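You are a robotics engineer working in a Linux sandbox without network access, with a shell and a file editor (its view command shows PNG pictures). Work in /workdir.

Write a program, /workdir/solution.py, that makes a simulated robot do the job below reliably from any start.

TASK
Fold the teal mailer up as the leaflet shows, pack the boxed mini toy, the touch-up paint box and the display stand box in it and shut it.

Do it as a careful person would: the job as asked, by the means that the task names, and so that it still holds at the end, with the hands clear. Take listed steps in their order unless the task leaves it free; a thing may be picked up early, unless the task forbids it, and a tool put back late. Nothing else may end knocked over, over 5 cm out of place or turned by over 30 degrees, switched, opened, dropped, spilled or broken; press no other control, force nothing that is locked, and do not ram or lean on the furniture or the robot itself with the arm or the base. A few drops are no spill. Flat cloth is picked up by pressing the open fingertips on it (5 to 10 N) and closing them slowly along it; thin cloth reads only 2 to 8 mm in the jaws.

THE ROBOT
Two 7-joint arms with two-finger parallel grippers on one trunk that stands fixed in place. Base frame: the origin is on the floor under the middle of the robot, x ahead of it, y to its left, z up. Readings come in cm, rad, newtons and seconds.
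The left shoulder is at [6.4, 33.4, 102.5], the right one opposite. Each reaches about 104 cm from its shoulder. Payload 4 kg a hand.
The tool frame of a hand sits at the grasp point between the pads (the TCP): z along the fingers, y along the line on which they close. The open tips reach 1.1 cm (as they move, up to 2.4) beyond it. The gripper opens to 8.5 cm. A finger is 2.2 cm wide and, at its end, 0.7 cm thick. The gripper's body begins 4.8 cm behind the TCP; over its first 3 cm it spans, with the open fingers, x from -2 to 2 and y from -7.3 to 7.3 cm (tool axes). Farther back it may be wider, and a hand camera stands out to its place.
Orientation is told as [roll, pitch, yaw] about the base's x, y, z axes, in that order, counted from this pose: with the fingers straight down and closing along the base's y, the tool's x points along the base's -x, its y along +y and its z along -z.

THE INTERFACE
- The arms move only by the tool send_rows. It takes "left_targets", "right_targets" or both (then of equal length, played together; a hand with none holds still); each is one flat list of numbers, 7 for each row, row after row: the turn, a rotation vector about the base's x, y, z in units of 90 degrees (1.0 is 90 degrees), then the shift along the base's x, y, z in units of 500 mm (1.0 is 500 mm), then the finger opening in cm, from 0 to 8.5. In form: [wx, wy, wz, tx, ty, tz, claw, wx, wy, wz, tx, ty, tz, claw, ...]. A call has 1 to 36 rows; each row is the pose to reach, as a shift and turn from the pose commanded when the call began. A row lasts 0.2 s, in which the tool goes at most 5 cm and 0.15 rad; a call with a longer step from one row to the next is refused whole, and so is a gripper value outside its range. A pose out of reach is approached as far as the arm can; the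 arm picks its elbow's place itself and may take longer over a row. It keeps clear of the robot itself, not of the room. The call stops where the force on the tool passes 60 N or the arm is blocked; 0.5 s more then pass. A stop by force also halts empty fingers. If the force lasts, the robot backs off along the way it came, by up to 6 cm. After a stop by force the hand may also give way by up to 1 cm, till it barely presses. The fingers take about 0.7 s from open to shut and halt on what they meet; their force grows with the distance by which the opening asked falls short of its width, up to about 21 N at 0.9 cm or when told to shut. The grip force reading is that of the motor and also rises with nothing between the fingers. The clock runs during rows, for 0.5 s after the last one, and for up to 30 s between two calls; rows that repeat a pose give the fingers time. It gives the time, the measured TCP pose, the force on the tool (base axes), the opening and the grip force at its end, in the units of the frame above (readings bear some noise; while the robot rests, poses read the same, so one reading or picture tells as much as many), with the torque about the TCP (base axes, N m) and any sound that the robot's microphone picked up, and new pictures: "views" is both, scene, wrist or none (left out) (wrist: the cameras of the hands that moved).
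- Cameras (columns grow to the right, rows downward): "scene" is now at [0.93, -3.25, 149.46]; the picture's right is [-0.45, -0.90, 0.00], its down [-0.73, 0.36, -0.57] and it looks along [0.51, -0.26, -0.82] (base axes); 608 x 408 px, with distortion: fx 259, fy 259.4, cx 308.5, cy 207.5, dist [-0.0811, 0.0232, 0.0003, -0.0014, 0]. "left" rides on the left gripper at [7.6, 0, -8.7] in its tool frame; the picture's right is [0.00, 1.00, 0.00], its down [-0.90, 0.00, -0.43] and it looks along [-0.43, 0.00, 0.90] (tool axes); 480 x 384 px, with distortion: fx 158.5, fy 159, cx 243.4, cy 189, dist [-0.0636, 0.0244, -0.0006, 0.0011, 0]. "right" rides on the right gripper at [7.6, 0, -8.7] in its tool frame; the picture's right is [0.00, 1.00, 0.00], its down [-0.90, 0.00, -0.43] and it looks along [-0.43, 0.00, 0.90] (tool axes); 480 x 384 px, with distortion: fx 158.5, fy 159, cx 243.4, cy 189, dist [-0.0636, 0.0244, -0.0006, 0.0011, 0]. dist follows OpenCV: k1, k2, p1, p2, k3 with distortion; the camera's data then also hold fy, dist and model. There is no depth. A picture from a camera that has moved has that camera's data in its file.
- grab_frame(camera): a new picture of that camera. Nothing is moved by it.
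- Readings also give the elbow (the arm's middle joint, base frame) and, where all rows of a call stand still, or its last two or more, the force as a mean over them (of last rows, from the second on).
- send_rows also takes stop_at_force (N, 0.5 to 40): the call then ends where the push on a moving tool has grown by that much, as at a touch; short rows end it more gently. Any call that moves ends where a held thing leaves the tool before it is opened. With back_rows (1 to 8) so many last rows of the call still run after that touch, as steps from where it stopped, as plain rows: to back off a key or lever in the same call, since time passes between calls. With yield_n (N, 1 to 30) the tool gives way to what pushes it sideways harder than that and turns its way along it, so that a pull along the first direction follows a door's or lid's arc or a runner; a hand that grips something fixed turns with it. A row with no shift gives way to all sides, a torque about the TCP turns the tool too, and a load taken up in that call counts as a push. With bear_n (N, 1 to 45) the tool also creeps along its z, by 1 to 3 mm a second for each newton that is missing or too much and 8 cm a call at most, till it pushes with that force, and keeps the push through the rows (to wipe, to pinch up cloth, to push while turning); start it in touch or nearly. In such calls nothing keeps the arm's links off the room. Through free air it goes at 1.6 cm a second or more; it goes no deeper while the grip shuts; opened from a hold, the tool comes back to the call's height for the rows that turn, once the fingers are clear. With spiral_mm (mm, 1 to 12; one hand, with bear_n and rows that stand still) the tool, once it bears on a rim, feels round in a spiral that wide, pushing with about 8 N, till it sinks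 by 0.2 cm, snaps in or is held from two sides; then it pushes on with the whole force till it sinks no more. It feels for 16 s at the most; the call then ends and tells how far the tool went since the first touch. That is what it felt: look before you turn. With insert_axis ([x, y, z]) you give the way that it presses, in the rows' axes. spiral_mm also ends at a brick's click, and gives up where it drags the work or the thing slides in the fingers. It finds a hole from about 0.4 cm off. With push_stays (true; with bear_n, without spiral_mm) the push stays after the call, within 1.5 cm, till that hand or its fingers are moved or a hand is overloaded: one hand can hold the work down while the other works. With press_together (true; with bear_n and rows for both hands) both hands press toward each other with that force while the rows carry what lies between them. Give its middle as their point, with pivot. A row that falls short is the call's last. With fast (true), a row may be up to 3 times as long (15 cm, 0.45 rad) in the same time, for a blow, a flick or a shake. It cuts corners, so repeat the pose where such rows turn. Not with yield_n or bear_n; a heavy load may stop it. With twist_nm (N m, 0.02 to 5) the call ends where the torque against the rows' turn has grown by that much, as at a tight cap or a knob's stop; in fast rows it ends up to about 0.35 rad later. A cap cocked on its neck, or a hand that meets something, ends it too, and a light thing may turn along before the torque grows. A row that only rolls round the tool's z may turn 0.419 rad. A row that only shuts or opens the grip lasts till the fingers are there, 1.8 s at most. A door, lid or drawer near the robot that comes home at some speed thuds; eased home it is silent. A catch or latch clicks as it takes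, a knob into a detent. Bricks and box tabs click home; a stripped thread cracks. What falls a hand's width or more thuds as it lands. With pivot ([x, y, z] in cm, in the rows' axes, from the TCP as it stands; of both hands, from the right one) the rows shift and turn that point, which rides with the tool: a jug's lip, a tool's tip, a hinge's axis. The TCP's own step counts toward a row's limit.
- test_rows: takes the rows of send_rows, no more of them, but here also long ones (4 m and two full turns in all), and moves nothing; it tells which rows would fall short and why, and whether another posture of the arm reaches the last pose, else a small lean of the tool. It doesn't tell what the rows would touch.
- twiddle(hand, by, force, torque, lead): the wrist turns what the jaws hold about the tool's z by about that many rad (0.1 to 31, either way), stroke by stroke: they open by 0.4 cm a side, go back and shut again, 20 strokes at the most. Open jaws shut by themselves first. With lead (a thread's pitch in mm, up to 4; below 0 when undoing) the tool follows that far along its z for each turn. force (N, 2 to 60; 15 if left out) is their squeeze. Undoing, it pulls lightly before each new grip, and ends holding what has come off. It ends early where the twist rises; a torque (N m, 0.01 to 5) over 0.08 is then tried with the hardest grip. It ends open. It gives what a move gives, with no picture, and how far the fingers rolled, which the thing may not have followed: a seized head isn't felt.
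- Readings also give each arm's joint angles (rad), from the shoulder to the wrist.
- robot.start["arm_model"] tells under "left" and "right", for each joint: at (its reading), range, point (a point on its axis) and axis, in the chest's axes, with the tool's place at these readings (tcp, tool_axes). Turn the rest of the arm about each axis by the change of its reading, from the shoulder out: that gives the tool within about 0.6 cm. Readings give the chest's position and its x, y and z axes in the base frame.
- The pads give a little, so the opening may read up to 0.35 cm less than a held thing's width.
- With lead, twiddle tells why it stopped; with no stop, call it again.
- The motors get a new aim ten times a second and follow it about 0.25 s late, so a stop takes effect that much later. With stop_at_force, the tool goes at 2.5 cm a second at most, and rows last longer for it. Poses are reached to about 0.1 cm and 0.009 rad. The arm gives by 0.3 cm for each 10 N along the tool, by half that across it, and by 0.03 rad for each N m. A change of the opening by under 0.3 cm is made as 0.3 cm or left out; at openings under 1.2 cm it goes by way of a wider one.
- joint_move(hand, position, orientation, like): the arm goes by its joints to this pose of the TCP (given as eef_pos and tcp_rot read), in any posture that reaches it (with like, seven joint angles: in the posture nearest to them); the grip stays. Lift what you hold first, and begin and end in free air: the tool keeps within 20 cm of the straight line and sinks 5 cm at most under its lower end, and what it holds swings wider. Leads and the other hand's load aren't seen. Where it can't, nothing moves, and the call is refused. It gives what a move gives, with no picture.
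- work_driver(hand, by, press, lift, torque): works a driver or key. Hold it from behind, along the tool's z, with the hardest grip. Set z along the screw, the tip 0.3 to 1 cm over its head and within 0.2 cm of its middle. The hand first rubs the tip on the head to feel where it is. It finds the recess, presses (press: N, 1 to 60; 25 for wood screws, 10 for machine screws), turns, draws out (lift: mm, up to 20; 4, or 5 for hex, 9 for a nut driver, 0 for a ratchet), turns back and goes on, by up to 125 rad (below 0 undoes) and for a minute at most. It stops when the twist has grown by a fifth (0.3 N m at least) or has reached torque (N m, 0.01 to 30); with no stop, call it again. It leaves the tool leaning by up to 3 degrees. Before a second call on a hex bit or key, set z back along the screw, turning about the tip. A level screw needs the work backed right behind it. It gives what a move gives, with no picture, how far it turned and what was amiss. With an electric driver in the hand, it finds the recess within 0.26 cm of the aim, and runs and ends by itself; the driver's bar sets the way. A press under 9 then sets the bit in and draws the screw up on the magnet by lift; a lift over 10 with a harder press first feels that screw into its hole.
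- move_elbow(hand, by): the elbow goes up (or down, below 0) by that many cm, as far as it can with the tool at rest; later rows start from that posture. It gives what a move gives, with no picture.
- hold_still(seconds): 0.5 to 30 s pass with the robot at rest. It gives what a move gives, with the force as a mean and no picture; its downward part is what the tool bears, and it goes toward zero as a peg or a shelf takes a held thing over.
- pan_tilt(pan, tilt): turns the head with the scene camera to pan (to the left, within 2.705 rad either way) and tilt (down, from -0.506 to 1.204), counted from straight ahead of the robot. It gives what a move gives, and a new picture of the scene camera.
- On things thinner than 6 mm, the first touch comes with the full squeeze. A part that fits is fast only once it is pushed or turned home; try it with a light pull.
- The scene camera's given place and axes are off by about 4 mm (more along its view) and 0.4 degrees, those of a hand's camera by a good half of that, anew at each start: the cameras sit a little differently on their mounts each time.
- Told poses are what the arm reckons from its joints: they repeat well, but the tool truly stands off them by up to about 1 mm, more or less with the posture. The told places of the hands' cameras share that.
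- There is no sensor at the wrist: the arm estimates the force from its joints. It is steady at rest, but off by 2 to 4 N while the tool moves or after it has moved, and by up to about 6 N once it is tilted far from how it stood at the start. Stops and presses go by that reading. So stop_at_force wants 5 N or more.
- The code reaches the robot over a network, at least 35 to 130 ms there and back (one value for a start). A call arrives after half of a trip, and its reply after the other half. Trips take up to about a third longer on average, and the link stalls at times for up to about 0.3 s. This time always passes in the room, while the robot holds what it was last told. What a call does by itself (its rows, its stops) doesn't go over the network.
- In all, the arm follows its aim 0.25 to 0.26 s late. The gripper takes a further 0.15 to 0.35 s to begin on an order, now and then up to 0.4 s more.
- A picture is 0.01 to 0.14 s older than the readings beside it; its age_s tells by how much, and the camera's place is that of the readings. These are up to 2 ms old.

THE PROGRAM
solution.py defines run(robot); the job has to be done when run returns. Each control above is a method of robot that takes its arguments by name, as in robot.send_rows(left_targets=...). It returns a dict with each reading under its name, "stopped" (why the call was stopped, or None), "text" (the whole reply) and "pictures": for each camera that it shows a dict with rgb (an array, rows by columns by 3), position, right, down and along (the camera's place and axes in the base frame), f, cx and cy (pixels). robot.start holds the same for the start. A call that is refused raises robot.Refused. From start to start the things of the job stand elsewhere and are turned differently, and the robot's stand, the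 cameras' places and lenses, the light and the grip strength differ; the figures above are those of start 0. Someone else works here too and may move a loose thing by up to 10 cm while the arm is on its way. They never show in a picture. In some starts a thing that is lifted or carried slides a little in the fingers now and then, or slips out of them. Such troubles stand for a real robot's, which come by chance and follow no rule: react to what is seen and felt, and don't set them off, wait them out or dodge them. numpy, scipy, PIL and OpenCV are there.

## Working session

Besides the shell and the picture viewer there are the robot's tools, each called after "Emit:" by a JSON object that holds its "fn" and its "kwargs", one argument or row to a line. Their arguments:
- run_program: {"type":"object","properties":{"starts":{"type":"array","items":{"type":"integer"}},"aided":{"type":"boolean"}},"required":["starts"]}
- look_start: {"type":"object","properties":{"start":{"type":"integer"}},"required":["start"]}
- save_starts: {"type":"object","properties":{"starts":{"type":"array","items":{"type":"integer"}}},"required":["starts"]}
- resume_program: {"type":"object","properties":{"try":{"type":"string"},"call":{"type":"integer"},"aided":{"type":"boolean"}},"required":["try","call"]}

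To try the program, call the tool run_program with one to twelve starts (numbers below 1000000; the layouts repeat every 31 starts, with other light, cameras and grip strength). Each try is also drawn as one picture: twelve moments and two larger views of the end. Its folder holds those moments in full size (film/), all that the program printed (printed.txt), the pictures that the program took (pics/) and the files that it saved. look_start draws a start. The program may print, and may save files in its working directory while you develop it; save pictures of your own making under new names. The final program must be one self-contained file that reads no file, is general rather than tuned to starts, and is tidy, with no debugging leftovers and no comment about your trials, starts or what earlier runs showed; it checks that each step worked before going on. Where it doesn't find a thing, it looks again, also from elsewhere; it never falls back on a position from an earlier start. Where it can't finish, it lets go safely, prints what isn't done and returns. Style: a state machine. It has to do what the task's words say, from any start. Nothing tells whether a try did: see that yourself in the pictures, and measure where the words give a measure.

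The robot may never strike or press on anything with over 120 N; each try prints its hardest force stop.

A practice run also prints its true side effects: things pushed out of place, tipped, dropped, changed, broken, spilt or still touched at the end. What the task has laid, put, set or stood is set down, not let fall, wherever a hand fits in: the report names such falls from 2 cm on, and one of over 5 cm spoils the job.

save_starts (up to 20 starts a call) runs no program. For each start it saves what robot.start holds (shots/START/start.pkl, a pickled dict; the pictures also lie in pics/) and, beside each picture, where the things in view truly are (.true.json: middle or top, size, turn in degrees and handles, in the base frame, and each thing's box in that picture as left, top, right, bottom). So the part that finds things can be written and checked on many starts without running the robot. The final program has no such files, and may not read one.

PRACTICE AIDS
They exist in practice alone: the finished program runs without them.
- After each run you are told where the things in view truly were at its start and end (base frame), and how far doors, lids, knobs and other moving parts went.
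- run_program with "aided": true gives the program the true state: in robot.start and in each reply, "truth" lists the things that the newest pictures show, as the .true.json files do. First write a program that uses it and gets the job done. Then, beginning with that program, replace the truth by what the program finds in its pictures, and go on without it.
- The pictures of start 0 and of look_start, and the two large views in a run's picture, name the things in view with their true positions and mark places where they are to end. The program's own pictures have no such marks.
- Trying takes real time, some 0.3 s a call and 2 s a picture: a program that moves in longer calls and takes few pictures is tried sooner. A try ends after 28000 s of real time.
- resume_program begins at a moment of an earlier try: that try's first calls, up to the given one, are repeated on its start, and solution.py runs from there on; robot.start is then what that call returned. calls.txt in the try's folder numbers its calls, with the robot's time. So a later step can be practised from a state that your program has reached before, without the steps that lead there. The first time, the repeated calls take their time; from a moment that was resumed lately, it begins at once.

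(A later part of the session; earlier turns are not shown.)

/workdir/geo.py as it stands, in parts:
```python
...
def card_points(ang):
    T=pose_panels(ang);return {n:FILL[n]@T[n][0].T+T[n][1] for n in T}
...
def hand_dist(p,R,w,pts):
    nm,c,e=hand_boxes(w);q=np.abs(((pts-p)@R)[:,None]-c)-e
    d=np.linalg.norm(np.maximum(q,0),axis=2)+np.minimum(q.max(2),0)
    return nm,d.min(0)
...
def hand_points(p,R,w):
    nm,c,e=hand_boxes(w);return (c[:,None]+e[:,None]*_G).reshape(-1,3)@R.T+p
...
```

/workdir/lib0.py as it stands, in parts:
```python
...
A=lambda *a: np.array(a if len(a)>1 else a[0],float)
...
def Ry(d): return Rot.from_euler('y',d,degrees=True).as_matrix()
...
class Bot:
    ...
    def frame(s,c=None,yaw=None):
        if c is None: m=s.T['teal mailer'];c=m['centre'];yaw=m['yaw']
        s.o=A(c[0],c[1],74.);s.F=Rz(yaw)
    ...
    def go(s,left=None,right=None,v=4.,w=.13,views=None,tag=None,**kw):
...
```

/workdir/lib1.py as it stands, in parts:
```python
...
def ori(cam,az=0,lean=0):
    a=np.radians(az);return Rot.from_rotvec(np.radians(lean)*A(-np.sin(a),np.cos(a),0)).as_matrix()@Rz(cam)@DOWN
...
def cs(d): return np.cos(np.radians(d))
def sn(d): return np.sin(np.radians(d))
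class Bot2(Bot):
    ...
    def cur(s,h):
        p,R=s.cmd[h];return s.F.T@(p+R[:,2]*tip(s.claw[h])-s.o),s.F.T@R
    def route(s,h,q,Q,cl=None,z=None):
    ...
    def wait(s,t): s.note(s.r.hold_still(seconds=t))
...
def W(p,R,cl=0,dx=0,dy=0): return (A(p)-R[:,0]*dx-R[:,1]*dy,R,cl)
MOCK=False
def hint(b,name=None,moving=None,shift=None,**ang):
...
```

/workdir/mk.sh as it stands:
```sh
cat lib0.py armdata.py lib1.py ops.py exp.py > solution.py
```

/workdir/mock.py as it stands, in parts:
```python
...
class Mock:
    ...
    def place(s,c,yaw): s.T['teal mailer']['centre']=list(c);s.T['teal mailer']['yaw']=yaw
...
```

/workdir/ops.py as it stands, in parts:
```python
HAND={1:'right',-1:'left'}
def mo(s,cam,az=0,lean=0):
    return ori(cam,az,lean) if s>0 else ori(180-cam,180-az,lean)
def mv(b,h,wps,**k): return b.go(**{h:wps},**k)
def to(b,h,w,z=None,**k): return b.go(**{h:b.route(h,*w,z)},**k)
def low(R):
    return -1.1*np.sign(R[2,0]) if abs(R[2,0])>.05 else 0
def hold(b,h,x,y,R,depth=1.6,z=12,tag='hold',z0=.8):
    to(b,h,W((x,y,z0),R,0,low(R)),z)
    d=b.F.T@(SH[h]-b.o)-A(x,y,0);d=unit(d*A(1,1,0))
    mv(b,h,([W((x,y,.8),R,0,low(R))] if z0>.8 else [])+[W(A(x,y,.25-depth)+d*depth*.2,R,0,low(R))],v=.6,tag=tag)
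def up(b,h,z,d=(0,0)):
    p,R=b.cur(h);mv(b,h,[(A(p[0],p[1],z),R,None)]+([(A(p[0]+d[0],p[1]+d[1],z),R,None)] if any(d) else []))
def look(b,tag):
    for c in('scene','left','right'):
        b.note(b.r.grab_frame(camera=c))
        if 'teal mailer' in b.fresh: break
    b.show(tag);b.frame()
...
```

View /workdir/runs/025_start21/film.png

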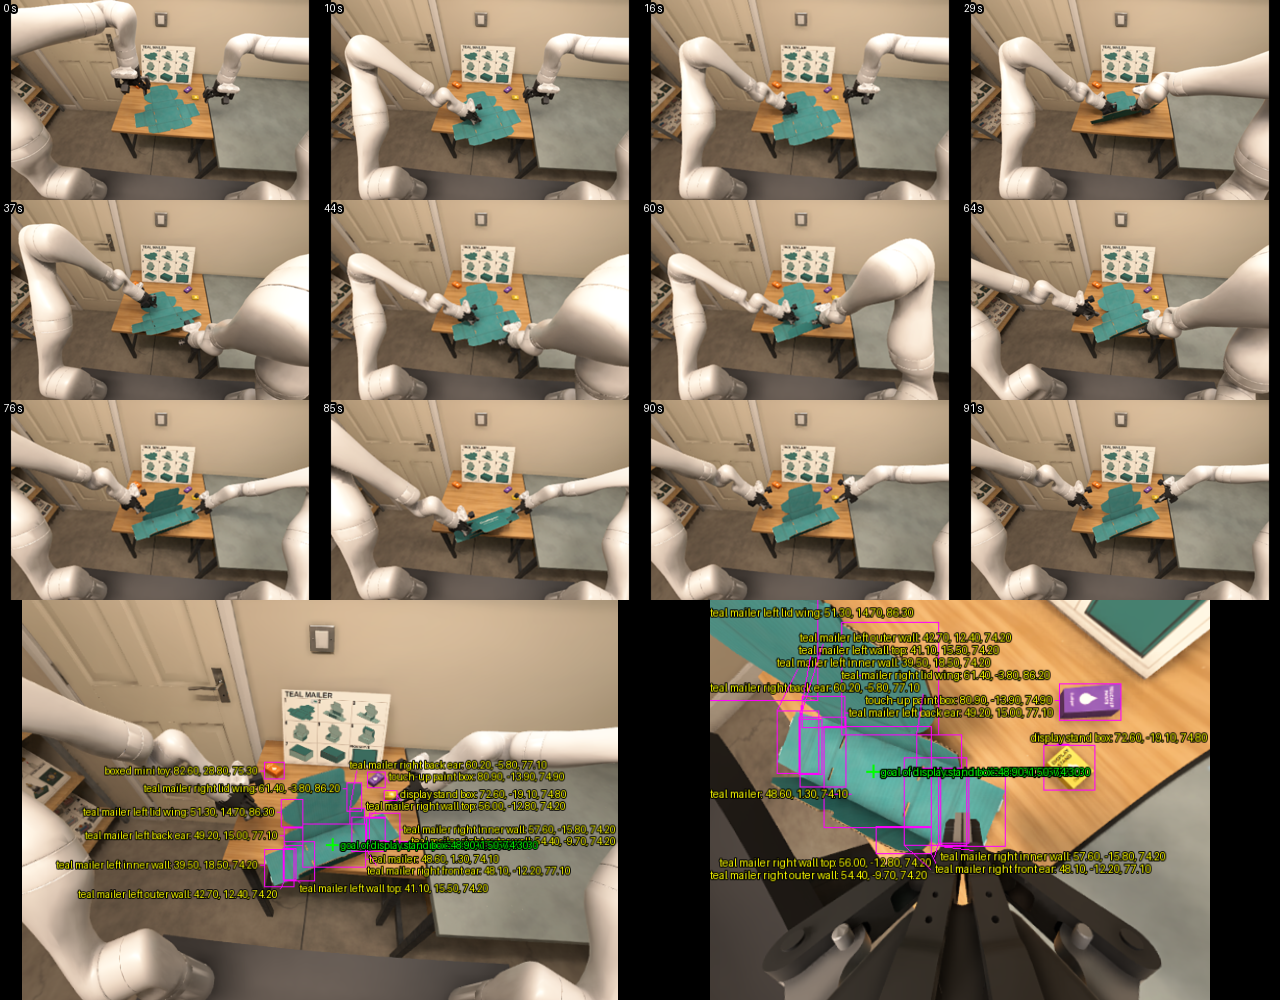

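```bash
cd /workdir && ls runs/025_start21 runs/025_start21/pics | head -80 | tr '\n' ' '; tail -5 runs/025_start21/calls.txt
```

```text
runs/025_start21: calls.txt film film.png pics printed.txt solution.py  runs/025_start21/pics: 000_left.json 000_left.png 000_right.json 000_right.png 000_scene.json 000_scene.png 006_scene.json 006_scene.png 012_right.json 012_right.png 013_right.json 013_right.png 013_scene.json 013_scene.png 015_right.json 015_right.png 015_scene.json 015_scene.png 017_scene.json 017_scene.png 022_right.json 022_right.png 023_right.json 023_right.png 025_right.json 025_right.png 030_scene.json 030_scene.png 036_left.json 036_left.png 038_left.json 038_left.png 038_scene.json 038_scene.png 041_left.json 041_left.png 044_scene.json 044_scene.png 30 78.3 s send_rows
31 84.9 s hold_still
32 88.9 s send_rows
33 90.5 s send_rows
34 90.6 s grab_frame
```

```bash
cd /workdir
cat > des.py <<'E'
exec(open('lib0.py').read());exec(open('lib1.py').read());exec(open('geo.py').read());exec(open('ops.py').read())
import itertools
def cloud(ang,skip=()):
    return np.vstack([v for k,v in card_points(ang).items() if k not in skip])
def clr(w,pts,skip=()):
    p,R,c=w;near=pts[np.linalg.norm(pts-(p-R[:,2]*10),axis=1)<22]
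    nm,d=hand_dist(p,R,c,near);P=hand_points(p,R,c).reshape(len(nm),-1,3)[:,:,2].min(1)
    return min([(x,a) for x,a in zip(d,nm) if a not in skip]+[(x,a+'-table') for x,a in zip(P,nm) if a not in('tip','fin')])
def hh(a,b): return hand_dist(*a,hand_points(*b))[1].min()
E
cat > t.py <<'E'
exec(open('des.py').read())
base=dict(front=80,back=85)
pts=np.vstack([cloud({**base,'back':88,'front':86,'frontearL':e,'backearL':e},('base',)) for e in(0,85)])
res=[]
for x,y,cam,az,l in itertools.product((-3,-1),(0,1.5),(0,30,60,90,120),(-90,-120,-150,180),(15,25,35)):
    R=ori(cam,az,l);w=W((x,y,.25),R,0,low(R));d=clr(w,pts);res.append((round(d[0],1),d[1],x,y,cam,az,l))
print('holder');[print(r) for r in sorted(res,reverse=True)[:14]]
res=[]
for cam,az,l in itertools.product(range(90,241,15),(0,-15,-30,-45,-60),(25,35,45)):
    R=ori(cam,az,l);o=[]
    for f in(-25,0,30,60,90,135):
        e=max(0,f+17);pts=cloud({**base,'backearR':e,'frontearR':85 if f<200 else 0})
        r=4.9 if f<20 else 4.2
        d=clr((A(9+r*cs(f),6.45-r*sn(f),2.8),R,0),pts,('tip','fin'));o.append((round(float(d[0]),1),d[1]))
    res.append((min(o)[0],cam,az,l,o))
print('back ear');[print(r) for r in sorted(res,reverse=True)[:10]]
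E
time python3 t.py | sed 's/np.float64//g'
```

```text
holder
((1.0), 'body', -1, 0, 90, -90, 25)
((0.4), 'vis', -1, 0, 30, -150, 15)
((0.4), 'vis', -3, 0, 30, -150, 15)
((0.4), 'block', -1, 1.5, 90, -90, 35)
((0.3), 'k3', -1, 0, 90, -120, 25)
((0.2), 'k3', -1, 1.5, 30, -90, 15)
((0.2), 'k3', -1, 1.5, 0, -120, 15)
((0.2), 'k3', -1, 1.5, 0, -150, 25)
((0.2), 'k3', -1, 0, 60, -120, 25)
((0.2), 'k3', -3, 1.5, 30, -90, 15)
((0.2), 'k3', -3, 1.5, 0, -120, 15)
((0.2), 'k3', -3, 1.5, 0, -150, 25)
((0.2), 'k3', -3, 0, 60, -120, 25)
((0.2), 'body', -1, 0, 90, -90, 35)
back ear
(0.2, 240, -15, 45, [(0.8, 'k3'), (1.1, 'k3'), (0.8, 'k3'), (1.2, 'k3'), (1.6, 'body'), (0.2, 'body')])
(0.2, 135, -30, 45, [(0.9, 'cam'), (1.6, 'cam'), (1.6, 'k1'), (1.4, 'cam'), (0.2, 'k1'), (0.4, 'k2')])
(-0.0, 240, -30, 45, [(-0.0, 'k3'), (1.3, 'k3'), (1.6, 'k1'), (2.2, 'k1'), (1.0, 'k1'), (0.1, 'k1')])
(-0.0, 150, -15, 45, [(1.1, 'cam'), (1.4, 'cam'), (0.9, 'cam'), (0.5, 'cam'), (1.0, 'k1'), (-0.0, 'k2')])
(-0.2, 225, -30, 35, [(0.2, 'k3'), (-0.2, 'k3'), (0.1, 'k3'), (1.1, 'k3'), (0.8, 'k1'), (-0.0, 'k2')])
(-0.2, 150, -30, 45, [(0.5, 'cam'), (1.6, 'cam'), (1.6, 'k1'), (1.9, 'k1'), (0.2, 'k1'), (-0.2, 'k2')])
(-0.2, 90, -45, 45, [(0.2, 'k2'), (1.5, 'k1'), (1.3, 'k1'), (0.8, 'k1'), (-0.2, 'k1'), (0.2, 'k2')])
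(-0.3, 225, -30, 45, [(0.6, 'k3'), (1.2, 'k3'), (1.6, 'k1'), (1.9, 'k3'), (1.0, 'k1'), (-0.3, 'k1')])
(-0.3, 135, -30, 35, [(0.2, 'cam'), (0.0, 'cam'), (0.0, 'cam'), (0.1, 'cam'), (0.0, 'k1'), (-0.3, 'cam')])
(-0.3, 120, -30, 45, [(1.2, 'k1'), (1.7, 'k1'), (1.6, 'k1'), (1.5, 'cam'), (0.0, 'k1'), (-0.3, 'cam')])
real	0m7.169s
user	0m6.638s
sys	0m0.618s
```

```bash
cd /workdir && cat >> ops.py <<'E'
def side_hold(b,s,z=14): hold(b,HAND[s],s*19.8,0,mo(s,110,-50,30),1.9,z)
def ears(b,s):
    h=HAND[s];n='R' if s>0 else 'L';hint(b,'ears'+n,front=80,back=85)
    for t,Q,nm in((1,mo(s,135,-30,45),'back'),(-1,mo(s,180,0,5),'front')):
        y=6.45 if t>0 else 6.7
        def P(f,r=4.2): return (A(s*(9+r*cs(f)),t*(y-r*sn(f)),2.8),Q,0)
        if t>0: to(b,h,P(-20,9.5),14)
        else: to(b,h,P(-35,5),9)
        hint(b,moving=True)
        mv(b,h,[P(-27,5.3),P(0,4.7),P(20,4.4),P(45)],v=1.2,tag=nm+'45',views='wrist')
        mv(b,h,[P(f) for f in(70,95,115,135)],v=1.5,tag=nm+'135',views='both');b.wait(5)
        mv(b,h,[P(f) for f in(115,95,70,45)]+[P(30,7)],v=2,tag='rel',views='both');hint(b,moving=False,**{nm+'ear'+n:85})
    up(b,h,14)
def side(b,s):
    h=HAND[s];n='R' if s>0 else 'L';hint(b,'side'+n);V=mo(s,180)
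    def S(a,o): r=13.22-o;return W((s*(9.3+r*cs(a)),0,r*sn(a)-.03+min(a,5)*.03),V,0,1.1)
    w=S(0,-.8);to(b,h,(w[0]+A(0,0,1),V,0),14);mv(b,h,[w],v=1);hint(b,moving=True)
    mv(b,h,[S(0,.5)],v=.8,tag='push')
    mv(b,h,[S(a,.5) for a in(5,10,20)],v=1.2,tag='20',views='wrist')
    mv(b,h,[S(a,.5) for a in(30,40,50,60)],v=1.5,tag='60',views='wrist')
    b.wait(2);mv(b,h,[S(60,-2)],v=1.5,tag='rel',views='wrist')
def roll(b,s):
    h=HAND[s];n='R' if s>0 else 'L';hint(b,'roll'+n,moving=True)
    Q=Ry(s*10)@ori(90,-90,22)
    def F(x,z,w): return W((s*x,0,z),Q,w,0,s*(-w/2))
    def P(a): return F(9.3+11.3*cs(a)+1.1*sn(a),11.3*sn(a)-.2*cs(a),7)
    def C(a,w=None):
        x=9+4.8*cs(a)+(.125+.7*(a<180))*sn(a);z=6.4+4.8*sn(a)-.15*cs(a)
        return F(x,z,min(7,max(.9,9.5-x+min(1.6,(270-a)/40))) if w is None else w)
    p,R=b.cur(h);mv(b,h,[(A(s*25,0,p[2]),R,0)])
    to(b,h,F(23.5,4,7));mv(b,h,[P(a) for a in(20,35,50,65,80,92)],v=2,tag='92',views='both')
    mv(b,h,[C(a) for a in(105,120,135)],v=1.2,tag='135',views='both')
    mv(b,h,[C(a) for a in(150,165,180)],v=1.2,tag='180',views='both')
    mv(b,h,[C(a) for a in(195,210,225,240)],v=1.2,tag='240',views='both')
    Q=ori(90,-90,22)
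    mv(b,h,[C(255),W((s*8.98,0,1.6),Q,1.5)],v=1.2,tag='265',views='both')
    mv(b,h,[W((s*8.98,0,1.6),Q,0)],tag='pinch',views='both')
    mv(b,h,[W((s*8.98,0,1.6),Q,3)]);up(b,h,10);hint(b,moving=False,**{'outer'+n:90,'top'+n:90,'inner'+n:90});look(b,'rolled')
E
cat > exp.py <<'E'
def run(robot):
    b=Bot2(robot)
    if MOCK: robot.place((48.6,1.3,74),-62);b.frame();b.go(left=b.route('left',(-19,12,12.5),mo(-1,180,0,28),0,25),right=b.route('right',(19.6,0,12),mo(1,110,-50,30),0,25))
    else: b.F=np.eye(3);b.o=A(0,0,74);look(b,'start')
    side_hold(b,-1);ears(b,1)
    up(b,'left',14);look(b,'x')
    side_hold(b,1);ears(b,-1)
    side(b,-1);roll(b,-1)
E
sh mk.sh && time python3 mock.py 21
```

```text
MOCK  call 2 left row 13 ['err 0.045'] [ 0.72  0.24  0.23  2.53 -0.56 -0.18 -0.07]
MOCK  call 3 left row 0 ['err 0.178'] [ 0.33  0.72 -0.27  2.53 -0.47 -0.78 -0.2 ]
MOCK earsR call 13 left row 0 ['err 0.167'] [ 0.11  0.7  -0.59  2.53 -0.72 -0.81  0.07]
MOCK earsL call 16 left row 4 ['err 0.022'] [-0.63  0.68 -0.8   2.53 -0.01 -0.58  0.43]
MOCK earsL call 17 left row 0 ['err 0.042'] [-0.49  0.99 -0.67  2.53 -0.01 -0.89  0.56]
MOCK earsL call 18 left row 0 ['err 0.117'] [-0.23  1.13 -0.87  2.53 -0.37 -1.21  0.63]
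MOCK earsL call 19 left row 1 ['err 0.028'] [-0.17  1.15 -0.93  2.53 -0.46 -1.23  0.66]
MOCK earsL call 20 left row 0 ['err 0.271'] [-0.45  1.13 -1.11  2.53 -0.5  -1.22  0.82]
MOCK sideL call 25 left row 3 ['lim'] [-0.62  0.7  -1.42  2.07 -2.35 -1.1   3.04]
MOCK rollL call 31 left row 1 ['lim'] [-0.63  0.69 -1.41  2.1  -2.34 -1.07  3.04]
MOCK rollL call 32 left row 16 ['err 0.088'] [-0.09  0.29 -0.7   2.53 -1.51 -0.43  0.51]
MOCK rollL call 33 left row 0 ['err 0.141'] [-0.04  0.72 -0.82  2.53 -1.13 -0.85  0.05]
real	0m2.832s
user	0m2.853s
sys	0m0.128s
```

```bash
cd /workdir && cat mk.sh && wc -l *.py && cat lib0.py lib1.py
```

```text
cat lib0.py armdata.py lib1.py ops.py exp.py > solution.py
    1 armdata.py
    9 des.py
   36 dev.py
    8 exp.py
   60 geo.py
  121 lib0.py
   46 lib1.py
   52 mock.py
   90 ops.py
  266 solution.py
   16 t.py
  705 total
import numpy as np
np.set_printoptions(suppress=True,linewidth=200)
import numpy as np, cv2, pickle
from scipy.spatial.transform import Rotation as Rot
R0=np.diag([-1.,1,-1])
A=lambda *a: np.array(a if len(a)>1 else a[0],float)
def rot(rpy): return Rot.from_euler('xyz',rpy).as_matrix()@R0
def rpy(R): return Rot.from_matrix(R@R0).as_euler('xyz')
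def unit(v): v=A(v);return v/np.linalg.norm(v)
def Rz(d): return Rot.from_euler('z',d,degrees=True).as_matrix()
def Rx(d): return Rot.from_euler('x',d,degrees=True).as_matrix()
def Ry(d): return Rot.from_euler('y',d,degrees=True).as_matrix()
def tool(z,x):
    z=unit(z);x=A(x);x=unit(x-z*(x@z));return np.array([x,np.cross(z,x),z]).T
def tip(w): return 1.1+np.sqrt(5.715**2-(w/2-.51)**2)-4.315
H=('left','right')
def expm(a,t):
    K=np.array([[0,-a[2],a[1]],[a[2],0,-a[0]],[-a[1],a[0],0]]);return np.eye(3)+np.sin(t)*K+(1-np.cos(t))*K@K
class Arm:
    def __init__(s,st,h):
        m=st['arm_model'][h];s.q0=A(m['at']);s.lim=A(m['range'])[:,1];s.lo=A(m['range'])[:,0]
        c=A(st['chest position']);s.pt=A(m['point'])+c;s.ax=A(m['axis']);s.ax/=np.linalg.norm(s.ax,axis=1)[:,None]
        s.tcp=A(m['tcp'])+c;s.R=rot(st[h+'_tcp_rot'])
    def fk(s,q):
        R=np.eye(3);t=np.zeros(3);P=[];Z=[]
        for i in range(7):
            P.append(R@s.pt[i]+t);Z.append(R@s.ax[i])
            E=expm(s.ax[i],q[i]-s.q0[i]);t=t+R@(s.pt[i]-E@s.pt[i]);R=R@E
        return R@s.tcp+t,R@s.R,A(P),A(Z)
    def ik(s,p,R,q,n=60):
        q=A(q)
        for _ in range(n):
            x,Q,P,Z=s.fk(q);e=np.r_[(p-x)/30,Rot.from_matrix(R@Q.T).as_rotvec()]
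            if np.abs(e).max()<3e-4:break
            J=np.vstack([np.cross(Z,x-P).T/30,Z.T])
            d=J.T@np.linalg.solve(J@J.T+2e-3*np.eye(6),e);q=q+d/max(1,np.abs(d).max()/.4)
            q[[0,2,4,6]]=(q[[0,2,4,6]]+np.pi)%(2*np.pi)-np.pi
            q[[1,3,5]]=np.clip(q[[1,3,5]],s.lo[[1,3,5]],s.lim[[1,3,5]])
        return q,np.abs(e).max()

class Bot:
    def __init__(s,robot):
        s.r=robot;s.s=robot.start;s.cmd={};s.T={}
        for h in H: s.sync(h)
        s.claw={h:min(8.5,s.s[h+'_gripper_width']) for h in H}
        s.note(s.s)
        s.arm={h:Arm(s.s,h) for h in H} if 'arm_model' in s.s else None
    def note(s,r):
        s.s={**s.s,**r}
        tr=r.get('truth') or []
        if isinstance(tr,dict): tr=tr['things']
        s.fresh=[t['name'] for t in tr]
        for t in tr: s.T[t['name']]=t
    def sync(s,h): s.cmd[h]=(A(s.s[h+'_eef_pos']),rot(s.s[h+'_tcp_rot']))
    def frame(s,c=None,yaw=None):
        if c is None: m=s.T['teal mailer'];c=m['centre'];yaw=m['yaw']
        s.o=A(c[0],c[1],74.);s.F=Rz(yaw)
    def at(s,h): return s.F.T@(A(s.s[h+'_eef_pos'])-s.o)
    def path(s,h,wps,v,w):
        p,R=s.cmd[h];c=s.claw[h];out=[]
        for q,Q,cl in wps:
            Q=s.F@Q; cl=c if cl is None else cl
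            q=s.o+s.F@A(q)-Q[:,2]*tip(cl)
            rv=Rot.from_matrix(Q@R.T).as_rotvec()
            out.append((p,R,c,q,rv,cl,int(max(np.linalg.norm(q-p)/v,np.linalg.norm(rv)/w,abs(cl-c)/2))+1))
            p,R,c=q,Q,cl
        return out
    def go(s,left=None,right=None,v=4.,w=.13,views=None,tag=None,**kw):
        P={h:s.path(h,x,v,w) for h,x in zip(H,(left,right)) if x}
        rows={h:[] for h in P}
        for k in range(max(len(x) for x in P.values())):
            n=max(x[k][6] for x in P.values() if k<len(x))
            for h,x in P.items():
                if k>=len(x): rows[h]+=[rows[h][-1]]*n;continue
                p,R,c,q,rv,cl,_=x[k]
                for i in range(1,n+1): rows[h].append((p+(q-p)*i/n,Rot.from_rotvec(rv*i/n).as_matrix()@R,c+(cl-c)*i/n))
        N=len(next(iter(rows.values())))
        for i in range(0,N,36):
            a=dict(kw)
            for h in rows:
                p,R=s.cmd[h];f=[]
                for q,Q,c in rows[h][i:i+36]: f+=list(Rot.from_matrix(Q@R.T).as_rotvec()/(np.pi/2))+list((q-p)/50)+[c]
                a[h+'_targets']=[float(x) for x in f]
            if views and i+36>=N: a['views']=views
            r=s.r.send_rows(**a);s.note(r)
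            bad=[l for l in r['text'].split('\n') if 'short' in l or 'reach' in l or 'sound' in l or 'click' in l]
            for h in rows:
                q,Q,c=rows[h][min(i+36,N)-1];s.cmd[h]=(q,Q);s.claw[h]=c
                if any(h in l and 'reach' in l for l in bad): s.sync(h)
            if r['stopped']:
                print('   ',r['stopped'][:230])
                for h in (H if 'limit' in r['stopped'] else rows): s.sync(h)
            if bad: print('   !!',bad)
            if any('reach' in l for l in bad): break
            if r['stopped']: break
        if tag: s.show(tag)
        return r
    def show(s,tag):
        r=s.s;o=f"[{r['time_s']}] {tag}: "
        for h in H:
            R=s.F.T@rot(r[h+'_tcp_rot']);w=r[h+'_gripper_width']
            o+=f"{h[0]}(%.2f %.2f %.2f)F(%.0f %.0f %.0f)w{w:.1f} "%(*(s.at(h)+R[:,2]*tip(w)),*(s.F.T@A(r[h+'_contact_force'])))
        o0=o
        ab=lambda n:''.join(x[0] for x in n.split()[2:]).upper() if 'lid'!=n.split()[-1] else 'LID'
        o=' '.join(f"{ab(n)}={s.T[n]['now']:.0f}" for n in sorted(s.fresh) if 'now' in s.T[n] and abs(s.T[n]['now'])>.4)
        if 'teal mailer' in s.fresh:
            m=s.T['teal mailer'];o+=f" | M{(s.F.T@(A(m['centre'])-s.o)).round(1)} yaw{m['yaw']} t{m['tilt']}"
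        print(o0,o)
    def jm(s,h,q,Q,like=None):
        Q=s.F@Q;p=s.o+s.F@A(q)-Q[:,2]*tip(s.claw[h])
        a=dict(hand=h,position=[float(x) for x in p],orientation=[float(x) for x in rpy(Q)])
        if like is not None or s.arm:
            j,e=s.arm[h].ik(p,Q,s.s[h+'_joint angles']) if like is None else (like,0)
            a['like']=[float(x) for x in np.clip(j,-3.05,3.05)]
        r=s.r.joint_move(**a);s.note(r);s.cmd[h]=(p,Q);print('   jm',h,r[h+'_joint angles'],r['stopped'])
        if np.linalg.norm(A(r[h+'_eef_pos'])-p)>.3: print('   jm off');s.sync(h)
CAMP=A(7.6,0,-8.7);CAMR=np.array([[0,1,0],[-0.9025,0,-0.4306],[-0.4306,0,0.9025]]).T
def campose(c,look,down,claw=8.5):
    a=unit(A(look)-c);r=unit(np.cross(down,a));d=np.cross(a,r)
    R=np.array([r,d,a]).T@CAMR.T
    return A(c)-R@CAMP+R[:,2]*tip(claw),R
# additions on top of lib0
from scipy.spatial.transform import Rotation as Rot
DOWN=np.diag([1.,-1,-1])
def ori(cam,az=0,lean=0):
    a=np.radians(az);return Rot.from_rotvec(np.radians(lean)*A(-np.sin(a),np.cos(a),0)).as_matrix()@Rz(cam)@DOWN
def split(R):
    u=-R[:,2];lean=np.degrees(np.arccos(np.clip(u[2],-1,1)));az=np.degrees(np.arctan2(u[1],u[0]))
    x=(ori(0,az,lean)@DOWN).T@R[:,0];return np.degrees(np.arctan2(x[1],x[0])),az,lean
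def wrap(a): return (a+180)%360-180
SH={'left':A(6.4,33.4,102.5),'right':A(6.4,-33.4,102.5)}
def cs(d): return np.cos(np.radians(d))
def sn(d): return np.sin(np.radians(d))
class Bot2(Bot):
    def __init__(s,robot):
        Bot.__init__(s,robot)
        if s.arm is None: s.arm={h:Arm(ARMDATA,h) for h in H}
    def cur(s,h):
        p,R=s.cmd[h];return s.F.T@(p+R[:,2]*tip(s.claw[h])-s.o),s.F.T@R
    def route(s,h,q,Q,cl=None,z=None):
        p,R=s.cur(h);q=A(q);z=max(p[2],q[2]) if z is None else z
        def out(x,R):
            d=s.F@(x-R[:,2]*30)+s.o-SH[h];d=s.F.T@d;return np.degrees(np.arctan2(d[1],d[0]))
        c0,a0,l0=split(R);c1,a1,l1=split(Q)
        o0,o1=out(p,R),out(q,Q);o1=o0+wrap(o1-o0)
        c0=o0+wrap(c0-o0);c1=o1+wrap(c1-o1)
        v0,v1=l0*A(cs(a0),sn(a0)),l1*A(cs(a1),sn(a1));w=[]
        if z>p[2]+.05: w.append((A(p[0],p[1],z),R,None))
        n=int(abs(c1-c0)/30)+2;z0=max(z,p[2]);z1=max(z,q[2])
        for t in np.arange(1,n+1)/n:
            v=v0+(v1-v0)*t;x=p+(q-p)*t
            w.append((A(x[0],x[1],z0+(z1-z0)*t),ori(c0+(c1-c0)*t,np.degrees(np.arctan2(v[1],v[0])),np.hypot(*v)),cl))
        if z>q[2]+.05: w.append((q,Q,cl))
        return w
    def wait(s,t): s.note(s.r.hold_still(seconds=t))
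    def pic(s,cam,tag):
        s.note(s.r.grab_frame(camera=cam));s.show(tag)
def W(p,R,cl=0,dx=0,dy=0): return (A(p)-R[:,0]*dx-R[:,1]*dy,R,cl)
MOCK=False
def hint(b,name=None,moving=None,shift=None,**ang):
    if not MOCK: return
    r=b.r
    if name: r.name=name
    if moving is not None: r.moving=moving
    r.ang.update(ang)
    if shift is not None:
        m=r.T['teal mailer'];r.place(A(m['centre'])+b.F@A(shift[0],shift[1],0),m['yaw']+shift[2])
```

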